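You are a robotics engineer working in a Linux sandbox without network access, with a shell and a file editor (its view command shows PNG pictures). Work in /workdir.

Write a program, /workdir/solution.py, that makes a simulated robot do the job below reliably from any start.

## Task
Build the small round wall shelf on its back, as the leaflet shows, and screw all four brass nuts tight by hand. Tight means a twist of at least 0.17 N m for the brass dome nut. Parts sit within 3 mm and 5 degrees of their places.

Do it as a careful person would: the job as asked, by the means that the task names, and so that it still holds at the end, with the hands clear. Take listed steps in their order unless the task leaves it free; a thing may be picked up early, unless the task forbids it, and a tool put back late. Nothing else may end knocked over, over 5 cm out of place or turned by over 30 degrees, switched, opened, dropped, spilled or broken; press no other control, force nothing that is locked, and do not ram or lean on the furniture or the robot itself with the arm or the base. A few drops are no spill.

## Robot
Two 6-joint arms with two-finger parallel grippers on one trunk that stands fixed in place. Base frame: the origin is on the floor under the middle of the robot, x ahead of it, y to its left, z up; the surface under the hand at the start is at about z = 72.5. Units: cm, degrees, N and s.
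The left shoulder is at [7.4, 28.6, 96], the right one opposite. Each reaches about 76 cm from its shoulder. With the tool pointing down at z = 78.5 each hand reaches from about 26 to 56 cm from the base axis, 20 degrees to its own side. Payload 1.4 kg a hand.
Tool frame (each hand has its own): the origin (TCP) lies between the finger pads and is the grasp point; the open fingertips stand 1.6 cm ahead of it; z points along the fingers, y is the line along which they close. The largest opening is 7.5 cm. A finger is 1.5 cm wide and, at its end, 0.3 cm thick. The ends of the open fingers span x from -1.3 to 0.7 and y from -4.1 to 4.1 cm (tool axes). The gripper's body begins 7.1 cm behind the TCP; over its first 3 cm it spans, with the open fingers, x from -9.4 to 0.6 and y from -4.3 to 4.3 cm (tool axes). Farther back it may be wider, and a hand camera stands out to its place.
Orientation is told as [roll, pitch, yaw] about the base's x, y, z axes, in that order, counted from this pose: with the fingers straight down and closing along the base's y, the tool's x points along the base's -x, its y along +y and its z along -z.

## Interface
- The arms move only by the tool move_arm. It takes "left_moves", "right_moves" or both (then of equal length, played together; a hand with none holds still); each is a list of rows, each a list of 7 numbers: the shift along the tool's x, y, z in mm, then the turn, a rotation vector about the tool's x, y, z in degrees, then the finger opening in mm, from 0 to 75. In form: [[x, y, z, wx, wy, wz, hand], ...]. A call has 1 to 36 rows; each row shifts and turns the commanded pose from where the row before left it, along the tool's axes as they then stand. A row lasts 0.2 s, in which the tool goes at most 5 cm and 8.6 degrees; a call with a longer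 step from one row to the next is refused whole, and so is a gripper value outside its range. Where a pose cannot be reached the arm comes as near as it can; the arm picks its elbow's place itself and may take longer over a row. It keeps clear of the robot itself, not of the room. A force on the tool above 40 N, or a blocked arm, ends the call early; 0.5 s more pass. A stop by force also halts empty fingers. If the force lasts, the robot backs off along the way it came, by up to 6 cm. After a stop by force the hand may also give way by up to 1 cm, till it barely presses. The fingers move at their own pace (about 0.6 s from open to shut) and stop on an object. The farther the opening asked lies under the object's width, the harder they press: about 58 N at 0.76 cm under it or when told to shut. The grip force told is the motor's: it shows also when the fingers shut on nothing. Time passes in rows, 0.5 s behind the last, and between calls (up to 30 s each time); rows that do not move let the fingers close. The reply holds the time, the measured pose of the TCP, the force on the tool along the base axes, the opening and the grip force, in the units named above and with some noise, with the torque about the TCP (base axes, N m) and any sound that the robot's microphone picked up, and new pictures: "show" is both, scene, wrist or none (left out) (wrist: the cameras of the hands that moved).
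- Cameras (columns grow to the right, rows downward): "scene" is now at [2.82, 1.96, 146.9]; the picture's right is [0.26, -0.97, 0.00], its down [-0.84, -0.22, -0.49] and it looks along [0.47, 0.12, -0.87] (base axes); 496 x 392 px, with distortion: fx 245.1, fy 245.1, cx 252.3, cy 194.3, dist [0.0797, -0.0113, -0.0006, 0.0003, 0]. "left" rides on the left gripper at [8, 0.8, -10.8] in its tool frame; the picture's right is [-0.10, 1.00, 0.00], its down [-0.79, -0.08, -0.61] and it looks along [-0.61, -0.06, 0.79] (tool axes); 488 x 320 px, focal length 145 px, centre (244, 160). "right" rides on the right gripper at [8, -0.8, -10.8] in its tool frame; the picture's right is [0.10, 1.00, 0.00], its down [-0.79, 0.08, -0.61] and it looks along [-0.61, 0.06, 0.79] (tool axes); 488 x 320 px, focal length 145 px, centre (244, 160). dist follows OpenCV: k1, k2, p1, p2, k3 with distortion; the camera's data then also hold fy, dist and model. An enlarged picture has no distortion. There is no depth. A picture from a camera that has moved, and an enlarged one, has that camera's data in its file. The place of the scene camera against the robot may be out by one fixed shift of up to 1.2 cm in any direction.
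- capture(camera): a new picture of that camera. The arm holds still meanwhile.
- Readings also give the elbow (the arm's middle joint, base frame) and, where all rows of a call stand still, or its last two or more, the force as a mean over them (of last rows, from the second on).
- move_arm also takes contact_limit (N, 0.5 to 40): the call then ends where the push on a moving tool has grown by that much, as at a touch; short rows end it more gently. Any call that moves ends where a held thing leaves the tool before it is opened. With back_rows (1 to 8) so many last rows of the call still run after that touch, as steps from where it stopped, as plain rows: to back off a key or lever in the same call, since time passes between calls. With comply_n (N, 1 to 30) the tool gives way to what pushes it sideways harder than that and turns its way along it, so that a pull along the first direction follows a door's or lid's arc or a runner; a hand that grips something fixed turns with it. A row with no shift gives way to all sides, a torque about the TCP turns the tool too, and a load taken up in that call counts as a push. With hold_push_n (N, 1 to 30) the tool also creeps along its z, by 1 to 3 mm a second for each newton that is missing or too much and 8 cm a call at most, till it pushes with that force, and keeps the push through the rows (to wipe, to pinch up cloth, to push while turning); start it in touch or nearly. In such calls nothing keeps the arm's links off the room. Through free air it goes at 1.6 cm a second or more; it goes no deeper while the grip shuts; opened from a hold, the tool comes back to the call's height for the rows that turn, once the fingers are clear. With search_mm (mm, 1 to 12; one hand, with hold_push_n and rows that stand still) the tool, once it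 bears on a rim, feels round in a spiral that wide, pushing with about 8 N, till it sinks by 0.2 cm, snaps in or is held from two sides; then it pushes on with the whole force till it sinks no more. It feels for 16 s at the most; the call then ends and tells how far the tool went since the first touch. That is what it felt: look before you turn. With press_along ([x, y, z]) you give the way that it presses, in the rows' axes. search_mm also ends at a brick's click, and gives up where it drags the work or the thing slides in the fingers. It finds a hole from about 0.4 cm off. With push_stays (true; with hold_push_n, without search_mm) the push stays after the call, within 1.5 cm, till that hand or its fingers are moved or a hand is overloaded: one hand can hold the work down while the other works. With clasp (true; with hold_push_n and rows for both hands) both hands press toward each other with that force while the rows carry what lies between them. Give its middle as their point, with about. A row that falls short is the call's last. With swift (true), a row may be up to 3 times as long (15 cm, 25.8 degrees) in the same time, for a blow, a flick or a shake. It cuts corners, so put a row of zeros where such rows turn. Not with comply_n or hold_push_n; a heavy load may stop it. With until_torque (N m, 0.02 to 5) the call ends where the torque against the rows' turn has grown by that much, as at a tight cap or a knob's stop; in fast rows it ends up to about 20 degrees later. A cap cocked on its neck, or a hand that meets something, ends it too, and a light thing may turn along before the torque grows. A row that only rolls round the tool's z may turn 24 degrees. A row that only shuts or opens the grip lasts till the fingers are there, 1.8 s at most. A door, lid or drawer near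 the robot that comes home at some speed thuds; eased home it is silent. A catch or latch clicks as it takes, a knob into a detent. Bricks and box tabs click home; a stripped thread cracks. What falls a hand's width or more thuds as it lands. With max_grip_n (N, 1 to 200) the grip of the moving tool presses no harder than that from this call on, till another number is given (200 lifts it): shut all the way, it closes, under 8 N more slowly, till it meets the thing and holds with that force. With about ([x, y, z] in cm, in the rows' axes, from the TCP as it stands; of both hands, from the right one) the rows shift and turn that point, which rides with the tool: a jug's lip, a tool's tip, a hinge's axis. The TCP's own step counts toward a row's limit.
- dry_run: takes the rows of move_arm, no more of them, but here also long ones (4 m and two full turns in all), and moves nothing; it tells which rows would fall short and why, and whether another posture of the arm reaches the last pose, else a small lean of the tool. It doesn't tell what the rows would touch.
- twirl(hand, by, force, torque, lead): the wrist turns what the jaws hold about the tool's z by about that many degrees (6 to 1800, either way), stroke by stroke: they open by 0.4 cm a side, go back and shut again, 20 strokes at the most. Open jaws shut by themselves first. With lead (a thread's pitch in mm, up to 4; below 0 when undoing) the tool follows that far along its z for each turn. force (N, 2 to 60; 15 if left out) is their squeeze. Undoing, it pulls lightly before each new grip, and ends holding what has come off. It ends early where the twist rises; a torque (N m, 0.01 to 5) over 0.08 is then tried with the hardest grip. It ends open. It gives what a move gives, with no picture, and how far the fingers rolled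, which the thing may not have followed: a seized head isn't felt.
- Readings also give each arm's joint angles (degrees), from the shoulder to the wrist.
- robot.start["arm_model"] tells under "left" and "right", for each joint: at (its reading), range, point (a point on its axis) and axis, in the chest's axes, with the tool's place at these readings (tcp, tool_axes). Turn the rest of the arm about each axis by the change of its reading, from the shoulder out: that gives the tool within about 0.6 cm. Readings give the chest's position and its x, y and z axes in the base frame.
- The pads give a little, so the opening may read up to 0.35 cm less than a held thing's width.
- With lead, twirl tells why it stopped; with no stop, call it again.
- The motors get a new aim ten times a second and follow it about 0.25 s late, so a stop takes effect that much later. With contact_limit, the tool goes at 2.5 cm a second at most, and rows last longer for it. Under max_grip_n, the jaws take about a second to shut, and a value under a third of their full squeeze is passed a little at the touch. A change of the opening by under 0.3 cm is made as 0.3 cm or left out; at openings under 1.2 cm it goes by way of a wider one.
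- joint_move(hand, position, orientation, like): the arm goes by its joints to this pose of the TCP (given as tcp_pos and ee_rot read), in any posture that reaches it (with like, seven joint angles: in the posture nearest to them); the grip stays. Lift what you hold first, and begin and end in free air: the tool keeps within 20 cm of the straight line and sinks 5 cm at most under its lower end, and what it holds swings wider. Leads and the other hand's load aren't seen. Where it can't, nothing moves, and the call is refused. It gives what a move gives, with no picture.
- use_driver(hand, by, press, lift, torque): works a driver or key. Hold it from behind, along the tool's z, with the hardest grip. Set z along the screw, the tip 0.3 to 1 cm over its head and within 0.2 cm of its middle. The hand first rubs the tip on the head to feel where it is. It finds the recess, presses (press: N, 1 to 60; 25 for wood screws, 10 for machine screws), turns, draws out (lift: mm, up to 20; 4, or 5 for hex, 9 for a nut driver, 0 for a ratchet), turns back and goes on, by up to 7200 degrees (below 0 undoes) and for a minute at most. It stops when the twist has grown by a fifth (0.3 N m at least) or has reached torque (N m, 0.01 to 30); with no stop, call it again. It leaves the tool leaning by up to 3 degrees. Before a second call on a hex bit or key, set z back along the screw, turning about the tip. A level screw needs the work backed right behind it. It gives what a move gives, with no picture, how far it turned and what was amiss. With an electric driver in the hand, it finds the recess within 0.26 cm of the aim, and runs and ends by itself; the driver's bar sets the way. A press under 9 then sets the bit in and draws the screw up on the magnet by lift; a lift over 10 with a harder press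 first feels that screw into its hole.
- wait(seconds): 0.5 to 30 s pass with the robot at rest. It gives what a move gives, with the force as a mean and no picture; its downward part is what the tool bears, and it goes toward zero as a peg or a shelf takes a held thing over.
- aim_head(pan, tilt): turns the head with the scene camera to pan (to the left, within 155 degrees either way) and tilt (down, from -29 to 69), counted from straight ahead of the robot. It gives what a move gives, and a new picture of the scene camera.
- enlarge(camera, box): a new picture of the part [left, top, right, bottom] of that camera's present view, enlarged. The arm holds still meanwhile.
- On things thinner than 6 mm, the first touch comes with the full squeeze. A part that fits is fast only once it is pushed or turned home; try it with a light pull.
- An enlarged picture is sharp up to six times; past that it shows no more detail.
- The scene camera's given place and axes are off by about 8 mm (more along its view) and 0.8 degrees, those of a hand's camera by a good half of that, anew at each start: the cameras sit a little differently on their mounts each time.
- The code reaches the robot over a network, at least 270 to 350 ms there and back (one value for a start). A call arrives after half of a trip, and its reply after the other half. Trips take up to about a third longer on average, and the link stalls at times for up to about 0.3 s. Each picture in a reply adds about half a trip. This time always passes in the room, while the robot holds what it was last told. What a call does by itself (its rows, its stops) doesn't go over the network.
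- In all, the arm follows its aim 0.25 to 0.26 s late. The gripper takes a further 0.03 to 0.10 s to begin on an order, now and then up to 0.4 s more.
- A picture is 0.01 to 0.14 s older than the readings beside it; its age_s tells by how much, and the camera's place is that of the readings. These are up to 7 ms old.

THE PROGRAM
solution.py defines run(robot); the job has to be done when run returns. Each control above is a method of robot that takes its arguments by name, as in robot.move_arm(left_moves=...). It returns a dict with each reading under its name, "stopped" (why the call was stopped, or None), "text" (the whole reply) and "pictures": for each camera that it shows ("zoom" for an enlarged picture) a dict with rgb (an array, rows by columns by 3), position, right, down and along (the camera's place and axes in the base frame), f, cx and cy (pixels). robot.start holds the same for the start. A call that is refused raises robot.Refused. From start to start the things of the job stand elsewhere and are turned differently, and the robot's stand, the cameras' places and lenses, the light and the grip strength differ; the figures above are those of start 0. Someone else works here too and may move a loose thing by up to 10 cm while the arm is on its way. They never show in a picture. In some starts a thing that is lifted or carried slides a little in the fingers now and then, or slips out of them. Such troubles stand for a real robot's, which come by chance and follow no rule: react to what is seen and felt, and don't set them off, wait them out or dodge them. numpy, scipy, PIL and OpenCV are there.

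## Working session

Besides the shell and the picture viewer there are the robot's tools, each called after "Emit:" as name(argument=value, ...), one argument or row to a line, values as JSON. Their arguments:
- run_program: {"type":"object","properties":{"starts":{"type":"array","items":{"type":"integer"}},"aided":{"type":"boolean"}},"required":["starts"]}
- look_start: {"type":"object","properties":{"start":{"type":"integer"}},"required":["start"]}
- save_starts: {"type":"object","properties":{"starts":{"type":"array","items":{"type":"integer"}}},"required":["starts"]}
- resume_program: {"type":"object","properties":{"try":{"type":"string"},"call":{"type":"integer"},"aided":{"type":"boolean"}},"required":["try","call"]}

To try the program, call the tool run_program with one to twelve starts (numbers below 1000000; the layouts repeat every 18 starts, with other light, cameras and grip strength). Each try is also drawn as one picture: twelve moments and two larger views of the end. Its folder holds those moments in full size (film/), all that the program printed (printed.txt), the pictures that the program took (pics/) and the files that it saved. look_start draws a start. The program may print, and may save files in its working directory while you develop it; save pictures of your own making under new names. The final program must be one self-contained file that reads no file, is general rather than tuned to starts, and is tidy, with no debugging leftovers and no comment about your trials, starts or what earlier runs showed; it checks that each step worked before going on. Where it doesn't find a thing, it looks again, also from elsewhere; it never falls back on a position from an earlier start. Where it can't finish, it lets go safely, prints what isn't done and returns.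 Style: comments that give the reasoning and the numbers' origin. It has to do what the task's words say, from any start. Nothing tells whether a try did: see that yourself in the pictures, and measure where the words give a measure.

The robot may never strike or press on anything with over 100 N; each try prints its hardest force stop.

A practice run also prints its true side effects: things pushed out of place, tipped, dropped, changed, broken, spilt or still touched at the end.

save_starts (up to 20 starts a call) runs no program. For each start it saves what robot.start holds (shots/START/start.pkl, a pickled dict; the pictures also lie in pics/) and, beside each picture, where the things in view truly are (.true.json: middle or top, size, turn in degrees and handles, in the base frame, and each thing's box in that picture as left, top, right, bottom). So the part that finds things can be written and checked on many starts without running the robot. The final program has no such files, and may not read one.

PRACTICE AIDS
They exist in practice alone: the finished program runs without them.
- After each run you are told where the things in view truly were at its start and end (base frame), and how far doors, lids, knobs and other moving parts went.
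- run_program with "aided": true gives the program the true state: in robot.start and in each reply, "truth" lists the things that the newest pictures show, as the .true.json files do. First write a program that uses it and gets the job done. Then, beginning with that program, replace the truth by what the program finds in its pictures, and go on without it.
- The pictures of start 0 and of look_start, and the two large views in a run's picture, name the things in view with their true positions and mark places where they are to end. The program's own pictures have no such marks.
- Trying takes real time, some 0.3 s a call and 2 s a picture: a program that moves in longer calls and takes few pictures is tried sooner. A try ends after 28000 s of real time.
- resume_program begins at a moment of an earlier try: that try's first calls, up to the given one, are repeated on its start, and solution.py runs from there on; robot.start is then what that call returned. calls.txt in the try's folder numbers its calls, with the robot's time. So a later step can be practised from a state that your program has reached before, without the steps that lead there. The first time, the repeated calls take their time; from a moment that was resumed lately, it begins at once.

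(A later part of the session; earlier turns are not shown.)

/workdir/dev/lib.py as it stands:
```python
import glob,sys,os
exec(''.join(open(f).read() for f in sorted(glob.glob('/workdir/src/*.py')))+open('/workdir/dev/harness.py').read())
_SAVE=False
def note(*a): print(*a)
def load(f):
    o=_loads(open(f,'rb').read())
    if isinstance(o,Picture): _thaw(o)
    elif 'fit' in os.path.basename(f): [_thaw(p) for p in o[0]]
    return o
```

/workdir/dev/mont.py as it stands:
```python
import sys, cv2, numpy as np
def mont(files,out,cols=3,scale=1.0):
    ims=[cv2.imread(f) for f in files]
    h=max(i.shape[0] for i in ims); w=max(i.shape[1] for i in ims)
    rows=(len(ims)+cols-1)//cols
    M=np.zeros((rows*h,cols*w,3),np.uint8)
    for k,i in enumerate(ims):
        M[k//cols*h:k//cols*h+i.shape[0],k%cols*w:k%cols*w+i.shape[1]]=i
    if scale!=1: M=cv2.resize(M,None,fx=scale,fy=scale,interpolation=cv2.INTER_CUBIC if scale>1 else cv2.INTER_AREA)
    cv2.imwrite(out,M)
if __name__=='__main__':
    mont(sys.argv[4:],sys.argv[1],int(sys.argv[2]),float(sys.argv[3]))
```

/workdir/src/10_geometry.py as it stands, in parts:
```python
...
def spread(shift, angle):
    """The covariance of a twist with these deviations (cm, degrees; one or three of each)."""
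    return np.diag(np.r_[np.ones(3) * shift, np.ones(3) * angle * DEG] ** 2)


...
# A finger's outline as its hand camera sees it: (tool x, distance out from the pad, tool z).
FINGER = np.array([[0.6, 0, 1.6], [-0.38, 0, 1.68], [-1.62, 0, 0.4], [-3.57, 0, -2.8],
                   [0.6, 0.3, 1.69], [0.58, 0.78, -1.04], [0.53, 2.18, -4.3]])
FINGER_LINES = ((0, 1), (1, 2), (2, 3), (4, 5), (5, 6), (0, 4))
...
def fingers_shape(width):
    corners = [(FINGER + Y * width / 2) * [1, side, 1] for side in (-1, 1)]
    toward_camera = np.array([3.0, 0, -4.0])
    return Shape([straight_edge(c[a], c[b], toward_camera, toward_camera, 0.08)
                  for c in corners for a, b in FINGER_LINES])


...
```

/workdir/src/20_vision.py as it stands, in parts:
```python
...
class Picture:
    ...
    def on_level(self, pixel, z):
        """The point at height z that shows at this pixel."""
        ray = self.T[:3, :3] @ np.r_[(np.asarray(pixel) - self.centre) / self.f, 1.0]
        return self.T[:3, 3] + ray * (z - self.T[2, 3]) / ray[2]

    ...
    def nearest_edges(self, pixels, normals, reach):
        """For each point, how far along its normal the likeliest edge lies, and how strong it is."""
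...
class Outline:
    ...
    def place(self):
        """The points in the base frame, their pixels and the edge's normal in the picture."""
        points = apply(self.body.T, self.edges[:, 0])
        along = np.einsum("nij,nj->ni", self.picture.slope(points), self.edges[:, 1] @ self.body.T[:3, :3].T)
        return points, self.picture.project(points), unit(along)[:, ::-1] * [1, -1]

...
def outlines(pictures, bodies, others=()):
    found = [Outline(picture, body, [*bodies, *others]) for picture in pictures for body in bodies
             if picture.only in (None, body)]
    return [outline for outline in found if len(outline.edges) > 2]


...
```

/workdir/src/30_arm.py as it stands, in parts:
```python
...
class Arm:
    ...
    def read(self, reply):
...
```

Emit:
run_program(
  starts=[1,4,11,14],
)

```text
start 1: the program ran to its end; ended at 35 s after 22 calls; force stops 0; side effects: none; picture: runs/011_start1/film.png
truly, at the start (base frame, cm): front hoop middle [50.5, 38.0, 75.6], turned -90.0 degrees; long drilled plank middle [50.5, -23.5, 78.4], turned 180.0 degrees; short drilled plank middle [50.5, -17.0, 78.4], turned 180.0 degrees; white spacer middle [34.3, -35.4, 73.9], turned 166.0 degrees; white spacer middle [39.9, -27.5, 73.9], turned -7.0 degrees; white spacer middle [43.2, -29.9, 73.9], turned -178.0 degrees; brass dome nut middle [41.4, -33.5, 74.2], turned -86.0 degrees; brass dome nut middle [49.7, -35.2, 74.2], turned -176.0 degrees; brass dome nut middle [54.0, -35.5, 74.2], turned 90.0 degrees; brass dome nut middle [60.7, -33.7, 74.2], turned 61.0 degrees; back hoop middle [50.5, 4.0, 80.2], turned -90.0 degrees; hoop shelf job board middle [50.5, 8.0, 74.0], turned -90.0 degrees
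truly, at the end (base frame, cm): front hoop middle [50.5, 38.0, 75.6], turned -90.0 degrees; long drilled plank middle [50.5, -23.5, 78.4], turned 180.0 degrees; short drilled plank middle [50.5, -17.0, 78.4], turned 180.0 degrees; white spacer middle [34.3, -35.4, 73.9], turned 166.0 degrees; white spacer middle [59.3, -29.6, 73.9], turned -21.0 degrees; white spacer middle [39.9, -27.5, 73.9], turned -7.0 degrees; white spacer middle [43.2, -29.9, 73.9], turned -178.0 degrees; brass dome nut middle [41.4, -33.5, 74.2], turned -86.0 degrees; brass dome nut middle [49.7, -35.2, 74.2], turned -176.0 degrees; brass dome nut middle [54.0, -35.5, 74.2], turned 90.0 degrees; brass dome nut middle [60.7, -33.7, 74.2], turned 61.0 degrees
read True 1798640556.8149307
0.8995726495726496 0.08 [50.77  4.19 72.75] [50.96 38.24 74.57]
1798640584.7023935

start 4: the program ran to its end; ended at 37 s after 22 calls; force stops 0; side effects: none; picture: runs/011_start4/film.png
truly, at the start (base frame, cm): front hoop middle [35.5, 43.0, 75.6], turned -90.0 degrees; long drilled plank middle [35.5, -18.5, 78.4], turned 180.0 degrees; short drilled plank middle [35.5, -12.0, 78.4], turned 180.0 degrees; white spacer middle [28.9, -24.6, 73.9], turned 67.0 degrees; white spacer middle [25.2, -23.3, 73.9], turned 180.0 degrees; white spacer middle [36.0, -25.3, 73.9], turned 101.0 degrees; white spacer middle [35.1, -21.6, 73.9], turned -82.0 degrees; brass dome nut middle [21.0, -25.2, 74.2], turned -130.0 degrees; brass dome nut middle [27.8, -31.3, 74.2], turned 164.0 degrees; brass dome nut middle [39.0, -30.5, 74.2], turned 90.0 degrees; brass dome nut middle [46.0, -30.5, 74.2], turned 90.0 degrees; back hoop middle [35.5, 9.0, 80.2], turned -90.0 degrees; hoop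 shelf job board middle [35.5, 13.0, 74.0], turned -90.0 degrees
truly, at the end (base frame, cm): front hoop middle [35.5, 43.0, 75.6], turned -90.0 degrees; long drilled plank middle [35.5, -18.5, 78.4], turned 180.0 degrees; short drilled plank middle [35.5, -12.0, 78.4], turned 180.0 degrees; white spacer middle [28.9, -24.6, 73.9], turned 67.0 degrees; white spacer middle [25.2, -23.3, 73.9], turned 180.0 degrees; white spacer middle [36.0, -25.3, 73.9], turned 101.0 degrees; white spacer middle [35.1, -21.6, 73.9], turned -82.0 degrees; brass dome nut middle [21.0, -25.2, 74.2], turned -130.0 degrees; brass dome nut middle [27.8, -31.3, 74.2], turned 164.0 degrees; brass dome nut middle [39.0, -30.5, 74.2], turned 90.0 degrees; brass dome nut middle [46.0, -30.5, 74.2], turned 90.0 degrees
read True 1798640556.816979
0.852017937219731 0.08941176470588236 [35.85  9.3  73.52] [35.7  43.33 75.24]
1798640585.8189893

start 11: the program ran to its end; ended at 37 s after 22 calls; force stops 0; side effects: none; picture: runs/011_start11/film.png
truly, at the start (base frame, cm): front hoop middle [35.5, 33.0, 75.6], turned -90.0 degrees; long drilled plank middle [35.5, -28.5, 78.4], turned 180.0 degrees; short drilled plank middle [35.5, -22.0, 78.4], turned 180.0 degrees; white spacer middle [20.2, -32.1, 73.9], turned 100.0 degrees; white spacer middle [41.0, -31.5, 73.9], turned 1.0 degrees; white spacer middle [36.4, -32.8, 73.9], turned -104.0 degrees; brass dome nut middle [27.5, -37.4, 74.2], turned -79.0 degrees; brass dome nut middle [32.0, -40.5, 74.2], turned 90.0 degrees; brass dome nut middle [38.1, -40.6, 74.2], turned -123.0 degrees; brass dome nut middle [42.8, -39.5, 74.2], turned -176.0 degrees; back hoop middle [35.5, -1.0, 80.2], turned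 -90.0 degrees; hoop shelf job board middle [35.5, 3.0, 74.0], turned -90.0 degrees; orange t-shirt middle [66.8, -7.6, 75.7], its own corners (two of the hem, then the upper outer ends) [[58.9, -8.0, 72.6], [66.1, -7.2, 72.6], [71.7, -17.4, 72.6], [61.3, 0.1, 72.6]], the middle of its top edge [75.2, -9.8, 73.0], 21% lying open
truly, at the end (base frame, cm): front hoop middle [35.5, 33.0, 75.6], turned -90.0 degrees; long drilled plank middle [35.5, -28.5, 78.4], turned 180.0 degrees; short drilled plank middle [35.5, -22.0, 78.4], turned 180.0 degrees; white spacer middle [20.2, -32.1, 73.9], turned 100.0 degrees; white spacer middle [41.0, -31.5, 73.9], turned 1.0 degrees; white spacer middle [36.4, -32.8, 73.9], turned -104.0 degrees; white spacer middle [51.5, -36.4, 73.9], turned 5.0 degrees; brass dome nut middle [27.5, -37.4, 74.2], turned -79.0 degrees; brass dome nut middle [32.0, -40.5, 74.2], turned 90.0 degrees; brass dome nut middle [38.1, -40.6, 74.2], turned -123.0 degrees; brass dome nut middle [42.8, -39.5, 74.2], turned -176.0 degrees; dragonfly plaque middle [47.5, 80.0, 76.9], turned -94.0 degrees
read True 1798640556.8183835
0.874439461883408 0.1172566371681416 [35.68  0.57 73.95] [36.07 34.6  76.18]
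1798640585.1079173

start 14: the program ran to its end; ended at 38 s after 22 calls; force stops 0; side effects: none; picture: runs/011_start14/film.png
truly, at the start (base frame, cm): front hoop middle [45.5, 33.0, 75.6], turned -90.0 degrees; long drilled plank middle [45.5, -28.5, 78.4], turned 180.0 degrees; short drilled plank middle [45.5, -22.0, 78.4], turned 180.0 degrees; white spacer middle [44.6, -32.7, 73.9], turned -61.0 degrees; white spacer middle [51.6, -35.8, 73.9], turned -64.0 degrees; brass dome nut middle [34.0, -41.0, 74.2], turned 133.0 degrees; brass dome nut middle [42.0, -40.5, 74.2], turned 90.0 degrees; brass dome nut middle [49.0, -40.5, 74.2], turned 90.0 degrees; brass dome nut middle [56.0, -40.5, 74.2], turned 90.0 degrees; back hoop middle [45.5, -1.0, 80.2], turned -90.0 degrees; hoop shelf job board middle [45.5, 3.0, 74.0], turned -90.0 degrees
truly, at the end (base frame, cm): front hoop middle [45.5, 33.0, 75.6], turned -90.0 degrees; long drilled plank middle [45.5, -28.5, 78.4], turned 180.0 degrees; short drilled plank middle [45.5, -22.0, 78.4], turned 180.0 degrees; white spacer middle [44.6, -32.7, 73.9], turned -61.0 degrees; white spacer middle [51.6, -35.8, 73.9], turned -64.0 degrees; white spacer middle [58.4, -35.9, 73.9], turned -29.0 degrees; brass dome nut middle [34.0, -41.0, 74.2], turned 133.0 degrees; brass dome nut middle [42.0, -40.5, 74.2], turned 90.0 degrees; brass dome nut middle [49.0, -40.5, 74.2], turned 90.0 degrees; brass dome nut middle [56.0, -40.5, 74.2], turned 90.0 degrees
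read True 1798640556.8178482
0.826271186440678 0.08368200836820083 [44.67 -1.37 75.3 ] [45.   32.75 77.13]
1798640586.1508405
```

```bash
cd /workdir; cat runs/011_start1/notes.txt runs/011_start14/notes.txt; ls runs/011_start1; grep -A30 '^#2 ' runs/011_start1/calls.log | head -40;  python3 dev/mont.py dev/m.png 2 0.5 runs/011_start{1,4,11,14}/fit*_00[12].jpg
```

```text
[1 4s] left [-0.18  0.75  0.24 -0.08  0.38 -0.08] [ 0.09  0.   -0.12  0.04  0.    0.04]
[2 6s] left [-0.17  0.71  0.25 -0.09  0.38 -0.08]
[3 8s] 1 [-0.    0.37 -0.    0.18 -0.21  0.02] [ 0.   -0.19  0.   -0.09  0.1  -0.01]
[4 11s] -1 [ 0.03  0.17 -0.2   0.2   0.09 -0.3 ] [-0.01 -0.27  0.1  -0.19  0.06  0.14]
[8 15s] fit0008_001 0.2s 0.91/121 0.81/124 | [-0.46 -0.01  0.8  -0.62  0.29  0.04]
[8 15s] cal 0.8571428571428571
[9 18s] right [ 0.09 -0.17  0.35 -0.2   0.2  -0.3 ] [-0.05  0.09 -0.17  0.1   0.    0.15]
[10 19s] right [ 0.09 -0.13  0.32 -0.19  0.2  -0.3 ]
[11 22s] 1 [-0.19  0.6   0.12  0.12 -0.3  -0.27] [ 0.1  -0.3  -0.06 -0.06  0.15  0.14]
[12 25s] -1 [ 0.14 -0.44  0.08  0.08  0.23  0.11] [ 0.03 -0.08 -0.1  -0.1   0.04  0.08]
[16 29s] fit0016_002 0.2s 0.93/124 0.83/124 | [-0.12 -0.33 -0.27  0.32  0.14 -0.3 ]
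[16 29s] cal 0.8790322580645161
[19 31s] fit0019_003 0.1s 0.94/1438 | [ 0.28  0.3  -0.67  0.11  0.35 -0.27]
[19 31s] fit0019_004 0.1s 0.94/1413 0.80/113 0.94/112 0.94/123 0.92/120 | [-0.01 -0.01  0.02  0.06  0.    0.03]
[20 31s] fit0020_005 0.1s 0.98/1392 | [-0.93 -0.65  1.16  0.07  0.24 -0.28]
[20 31s] fit0020_006 0.1s 0.98/1356 0.08/109 0.12/108 0.04/118 0.08/115 | [-0.01 -0.01  0.01 -0.    0.02 -0.  ]
[1 5s] left [ 0.02  0.01  0.44 -0.07  0.21  0.12] [-0.01 -0.   -0.22  0.    0.   -0.06]
[2 6s] left [0.   0.04 0.41 0.   0.18 0.11]
[3 9s] 1 [-0.15  0.34  0.03 -0.11 -0.02 -0.21] [ 0.08 -0.17 -0.02  0.05  0.01  0.11]
[4 12s] -1 [ 0.28 -0.18  0.01  0.28  0.31  0.22] [-0.07 -0.08 -0.02 -0.09 -0.15 -0.  ]
[8 16s] fit0008_001 0.2s 0.91/124 0.78/124 | [ 0.33  0.09 -0.16  0.08  0.24  0.34]
[8 16s] cal 0.8467741935483871
[9 20s] right [0.04 0.53 0.19 0.17 0.22 0.16] [-0.02 -0.27 -0.09 -0.08  0.   -0.08]
[10 21s] right [0.05 0.54 0.18 0.16 0.21 0.17]
[11 24s] 1 [-0.06  0.32  0.1   0.12 -0.01 -0.22] [ 0.03 -0.16 -0.05 -0.06  0.    0.11]
[12 27s] -1 [ 0.22 -0.15 -0.09  0.07  0.17  0.39] [-0.08 -0.09 -0.01 -0.09 -0.08 -0.09]
[16 31s] fit0016_002 0.2s 0.98/123 0.72/124 | [-0.21 -0.02  0.24 -0.4   0.56 -0.26]
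[16 31s] cal 0.8502024291497976
[19 33s] fit0019_003 0.1s 0.93/1433 | [-0.93 -0.36  1.91  0.2   0.11 -0.5 ]
[19 33s] fit0019_004 0.1s 0.94/1409 0.80/114 0.87/112 0.80/124 0.84/122 | [ 0.   -0.01 -0.01  0.14 -0.06  0.09]
[20 33s] fit0020_005 0.1s 0.77/1442 | [-1.77 -0.83  3.34 -0.79 -0.64 -0.99]
[20 33s] fit0020_006 0.1s 0.96/1416 0.15/115 0.08/113 0.03/126 0.08/124 | [-0.23 -0.42  0.39  0.98  0.43  0.51]
calls.log
calls.txt
film
film.png
fit0008_001.jpg
fit0008_001.pkl
fit0016_002.jpg
fit0016_002.pkl
fit0019_003.jpg
fit0019_003.pkl
fit0019_004.jpg
fit0019_004.pkl
fit0020_005.jpg
fit0020_005.pkl
fit0020_006.jpg
fit0020_006.pkl
notes.txt
pic0006.pkl
pic0008.pkl
pic0014.pkl
pic0016.pkl
pic0018.pkl
pic0019.pkl
pic0020.pkl
pic0021.pkl
pic0022.pkl
pics
printed.txt
solution.py
#2 joint_move {'hand': 'left', 'position': [22.23534420028006, 58.09979136825035, 98.01667921265172], 'orientation': [0.5813128339966923, -1.9109533580041744, 40.68403020282543], 'like': [-57.7, 19.0, 0.0, 82.0, 77.0, 90.0, -17.0]}
t: 5.5
left_tcp_pos: [22.03, 58.16, 97.54]
left_ee_rot: [0.7, -1.0, 40.8]
left_wrist_force: [0.9, 0.9, -0.9]
left_moment: [0.04, 0.03, -0.01]
left_width: 7.5
left_gripper_force: 0.1
left_joint angles: [-57.9, 19.7, 0.0, 82.2, 76.9, 90.4, -17.1]
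left_elbow: [11.8, 39.21, 120.81]
right_tcp_pos: [25.5, -58.77, 95.34]
right_ee_rot: [-0.6, -0.3, -0.9]
right_wrist_force: [0.0, -0.6, -0.6]
right_moment: [0.01, 0.01, -0.02]
right_width: 7.5
right_gripper_force: 0.2
right_joint angles: [-50.3, 22.2, 0.0, 83.9, 73.2, 90.1, -49.4]
right_elbow: [13.7, -39.2, 120.4]
chest position: [0.0, -0.0, 96.0]
chest axes: [[1.0, 0.0, 0.0], [0.0, 1.0, 0.0], [0.0, 0.0, 1.0]]
head pan, tilt: [1.0, 67.1]
#3 move_arm {'left_moves': 8}
t: 7.9
left_tcp_pos: [21.47, 54.59, 95.03]
left_ee_rot: [1.3, 11.1, 40.5]
left_wrist_force: [-0.1, -1.4, -0.8]
left_moment: [0.01, -0.05, -0.02]
left_width: 7.5
left_gripper_force: 0.1
left_joint angles: [-53.7, 23.4, 0.0, 86.0, 81.2, 93.8, -13.0]
left_elbow: [13.4, 40.02, 120.19]
```

View /workdir/dev/m.png

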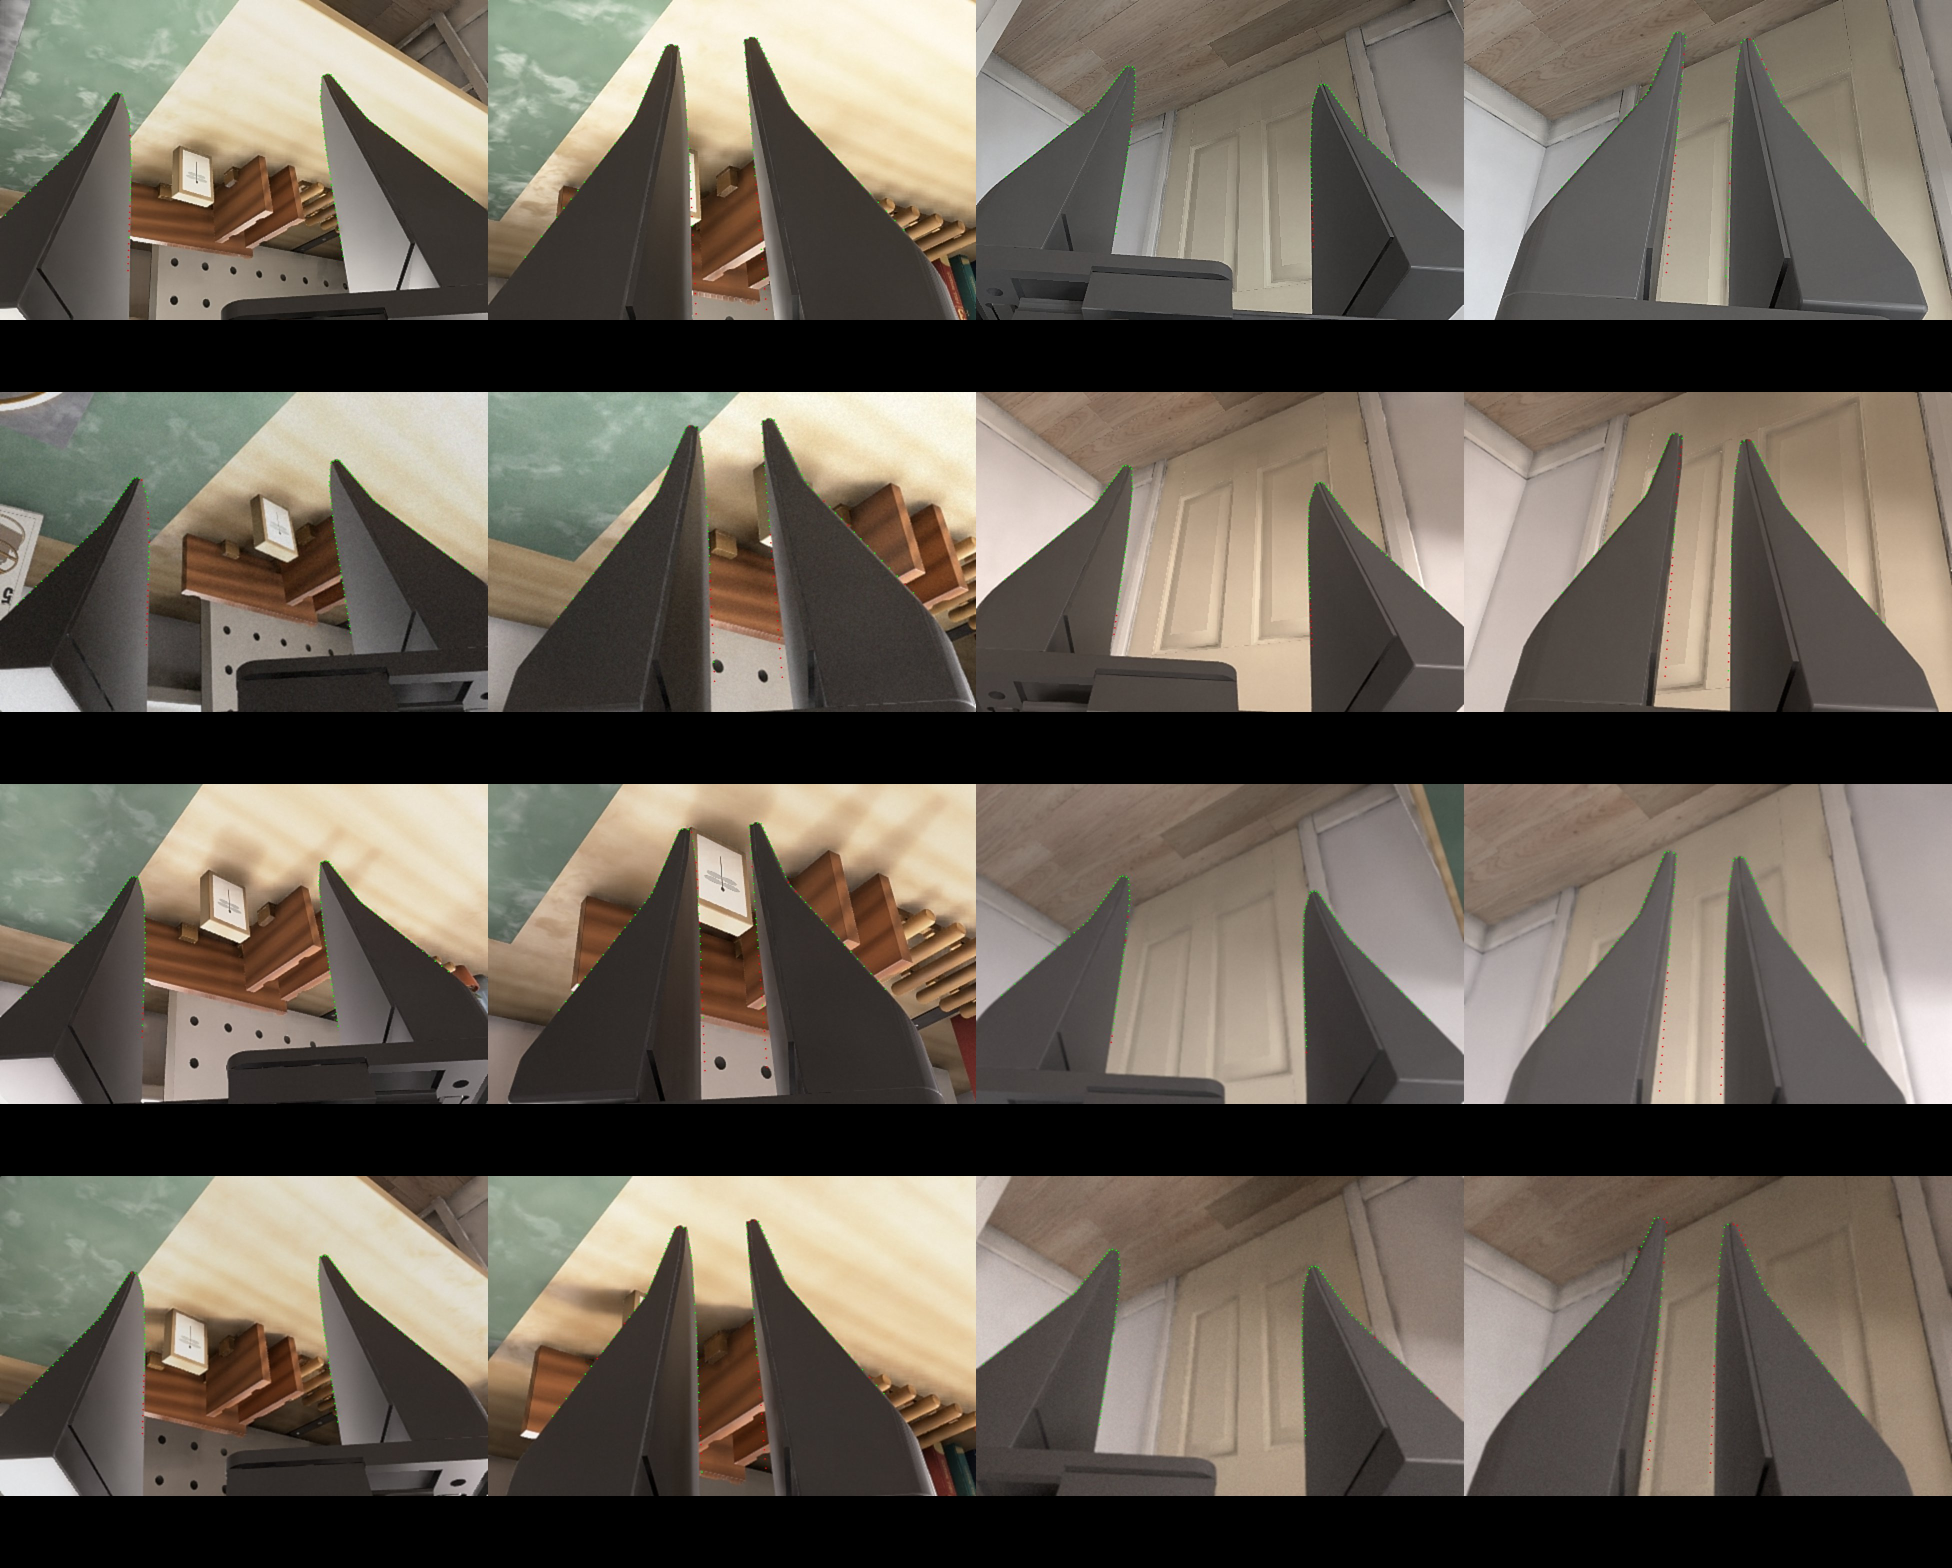

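```bash
cd /workdir; python3 dev/mont.py dev/m.png 3 1 runs/011_start{1,4,11,14}/pics/0{18,21,22}_zoom.png; cat > /tmp/f.py <<'E'
exec(open('/workdir/dev/lib.py').read())
from scipy.optimize import least_squares
D=[load(f) for f in sorted(glob.glob('runs/011*/fit*_00[12].pkl'))]
W=[]
for p,b,free,o,c in D:
    _fit(p,b,free); W.append([2*abs(x.shape.edges[0,0,1]) for x in b]); free[0].cov=spread(.45,.6)
F0=FINGER.copy()
def setF(F):
    FINGER[:]=F
    for d,w in zip(D,W):
        for x,ww in zip(d[1],w): x.shape=fingers_shape(ww)
def score():
    s=[]
    for p,b,free,o,c in D:
        l=free[0].local; r=_fit(p,b,free,coarse=False); free[0].cov=spread(.45,.6); 
        e=[]
        for o in outlines(p,b):
            _,px,n=o.place(); d,st=o.picture.nearest_edges(px,n,2); e+=list(np.where(st>3.5,np.minimum(d*d,1),1))
        s.append(np.mean(e)); free[0].local=l
    return np.mean(s)
F=F0.copy();best=score();print(best)
for st in (.06,.03,.015):
  for i,j in ((3,1),(2,1),(3,0),(2,0),(1,0),(1,2),(1,1),(4,1),(4,2),(5,1),(6,1),(0,2),(5,0),(6,0)):
    for sg in(1,-1):
        while True:
            G=F.copy();G[i,j]+=sg*st;setF(G);s=score()
            if s<best-3e-4: best=s;F=G
            else: break
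  print(best,F.round(2).tolist())
E
time python3 /tmp/f.py
```

```text
0.2767478752795126
0.24635127374742363 [[0.6, 0.0, 1.66], [-0.38, 0.0, 1.68], [-1.68, 0.0, 0.4], [-3.63, 0.06, -2.8], [0.6, 0.3, 1.57], [0.58, 0.78, -1.04], [0.53, 2.18, -4.3]]
0.23870010601519762 [[0.6, 0.0, 1.66], [-0.44, 0.0, 1.68], [-1.68, 0.0, 0.4], [-3.69, 0.06, -2.8], [0.6, 0.3, 1.57], [0.58, 0.78, -1.04], [0.56, 2.18, -4.3]]
0.2278021644231928 [[0.6, 0.0, 1.65], [-0.44, 0.0, 1.68], [-1.68, 0.0, 0.4], [-3.7, 0.08, -2.8], [0.6, 0.3, 1.57], [0.58, 0.78, -1.04], [0.56, 2.16, -4.3]][ WARN:0@0.015] global loadsave.cpp:275 findDecoder imread_('runs/011_start1/pics/021_zoom.png'): can't open/read file: check file path/integrity
[ WARN:0@0.028] global loadsave.cpp:275 findDecoder imread_('runs/011_start4/pics/021_zoom.png'): can't open/read file: check file path/integrity
[ WARN:0@0.039] global loadsave.cpp:275 findDecoder imread_('runs/011_start11/pics/021_zoom.png'): can't open/read file: check file path/integrity
[ WARN:0@0.050] global loadsave.cpp:275 findDecoder imread_('runs/011_start14/pics/021_zoom.png'): can't open/read file: check file path/integrity
Traceback (most recent call last):
  File "/workdir/dev/mont.py", line 12, in <module>
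    mont(sys.argv[4:],sys.argv[1],int(sys.argv[2]),float(sys.argv[3]))
    ~~~~^^^^^^^^^^^^^^^^^^^^^^^^^^^^^^^^^^^^^^^^^^^^^^^^^^^^^^^^^^^^^^
  File "/workdir/dev/mont.py", line 4, in mont
    h=max(i.shape[0] for i in ims); w=max(i.shape[1] for i in ims)
  File "/workdir/dev/mont.py", line 4, in <genexpr>
    h=max(i.shape[0] for i in ims); w=max(i.shape[1] for i in ims)
          ^^^^^^^
AttributeError: 'NoneType' object has no attribute 'shape'

real	0m13.664s
user	0m15.289s
sys	0m0.181s
```

View /workdir/dev/m.png

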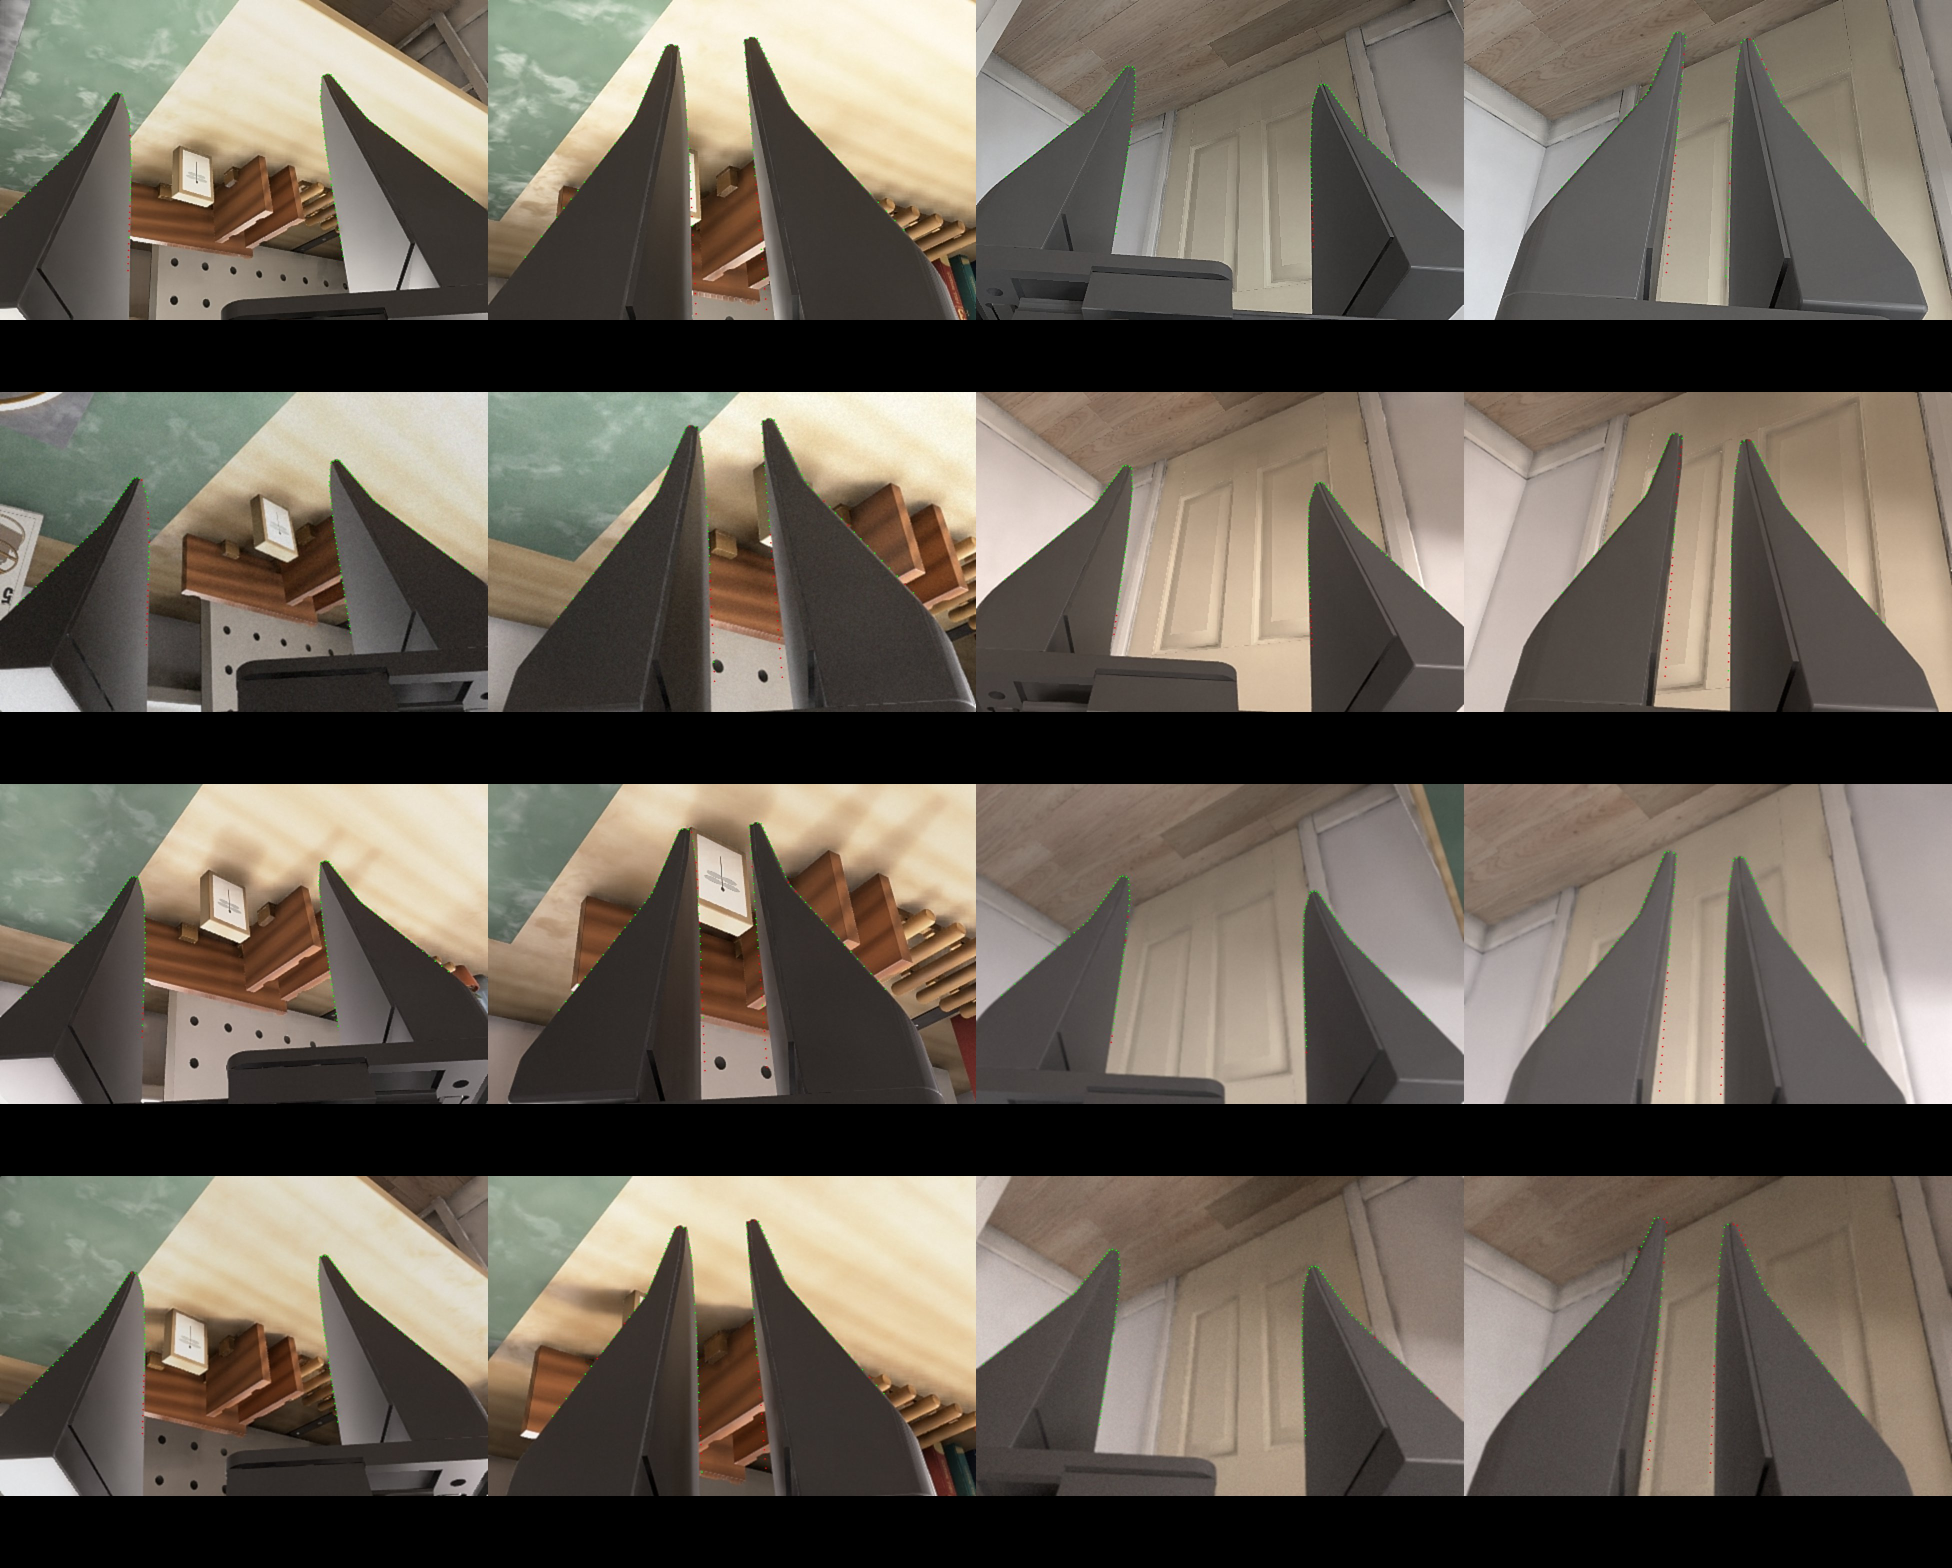

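```bash
cd /workdir; python3 - <<'E'
s=open('src/10_geometry.py').read()
s=s.replace("""[[0.6, 0, 1.6], [-0.38, 0, 1.68], [-1.62, 0, 0.4], [-3.57, 0, -2.8],
                   [0.6, 0.3, 1.69], [0.58, 0.78, -1.04], [0.53, 2.18, -4.3]]""","""[[0.6, 0, 1.65], [-0.44, 0, 1.68], [-1.68, 0, 0.4], [-3.7, 0.08, -2.8],
                   [0.6, 0.3, 1.57], [0.58, 0.78, -1.04], [0.56, 2.16, -4.3]]""")
open('src/10_geometry.py','w').write(s)
E
python3 dev/mont.py dev/m.png 4 0.8 $(for s in 1 4 11 14; do ls runs/011_start$s/pics/*zoom.png | tail -5 | head -1; done; for s in 1 4 11 14; do ls runs/011_start$s/pics/*zoom.png | tail -1; done) && echo ok
```

```text
ok
```

View /workdir/dev/m.png

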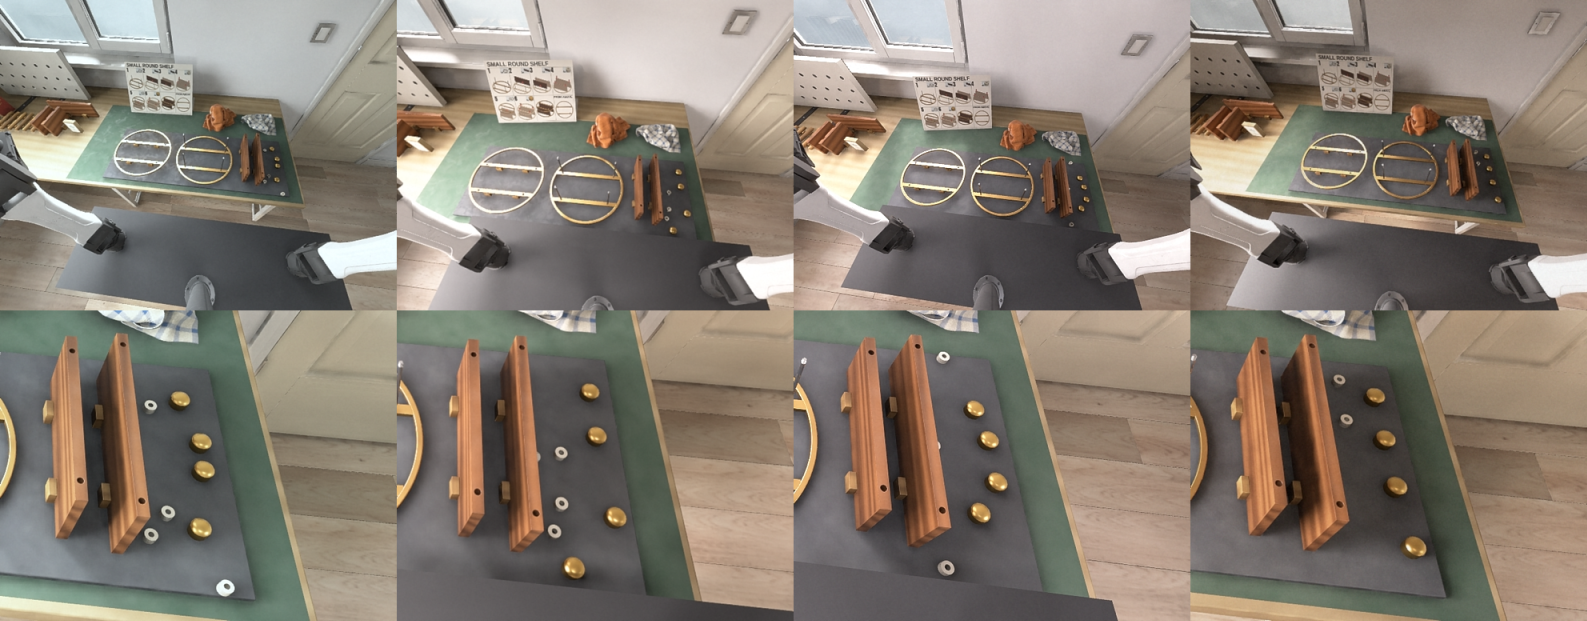

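```bash
cd /workdir; cat > /tmp/f.py <<'E'
exec(open('/workdir/dev/lib.py').read())
for s,pts in ((1,[(96/.8,207/.8),(331/.8,233/.8)]),(4,[((793-397-43)/.8,245/.8)]),(14,[((1272-1190)/.8,211/.8),((1538-1190)/.8,243/.8)])):
    p=load(f'runs/011_start{s}/pic0018.pkl')
    for z in (85,87,89.3,92): print(s,z,[p.on_level(u,z) for u in pts])
E
python3 /tmp/f.py; python3 - <<'E'
import cv2,numpy as np
a=cv2.imread('/workdir/runs/010_start0/film.png');print(a.shape)
cv2.imwrite('/workdir/dev/m.png',cv2.resize(a[-a.shape[0]*2//5:],None,fx=.7,fy=.7))
E
```

```text
1 85 [array([16.47, 42.87, 85.  ]), array([ 16.62, -44.08,  85.  ])]
1 87 [array([16.06, 41.53, 87.  ]), array([ 16.21, -42.64,  87.  ])]
1 89.3 [array([15.59, 39.98, 89.3 ]), array([ 15.74, -40.99,  89.3 ])]
1 92 [array([15.04, 38.17, 92.  ]), array([ 15.18, -39.05,  92.  ])]
4 85 [array([ 17.03, -44.11,  85.  ])]
4 87 [array([ 16.6 , -42.67,  87.  ])]
4 89.3 [array([ 16.11, -41.02,  89.3 ])]
4 92 [array([ 15.54, -39.08,  92.  ])]
14 85 [array([16.48, 45.03, 85.  ]), array([ 15.67, -45.85,  85.  ])]
14 87 [array([16.07, 43.62, 87.  ]), array([ 15.29, -44.36,  87.  ])]
14 89.3 [array([15.6 , 41.99, 89.3 ]), array([ 14.85, -42.64,  89.3 ])]
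14 92 [array([15.05, 40.09, 92.  ]), array([ 14.34, -40.63,  92.  ])]
(1000, 1280, 3)
```

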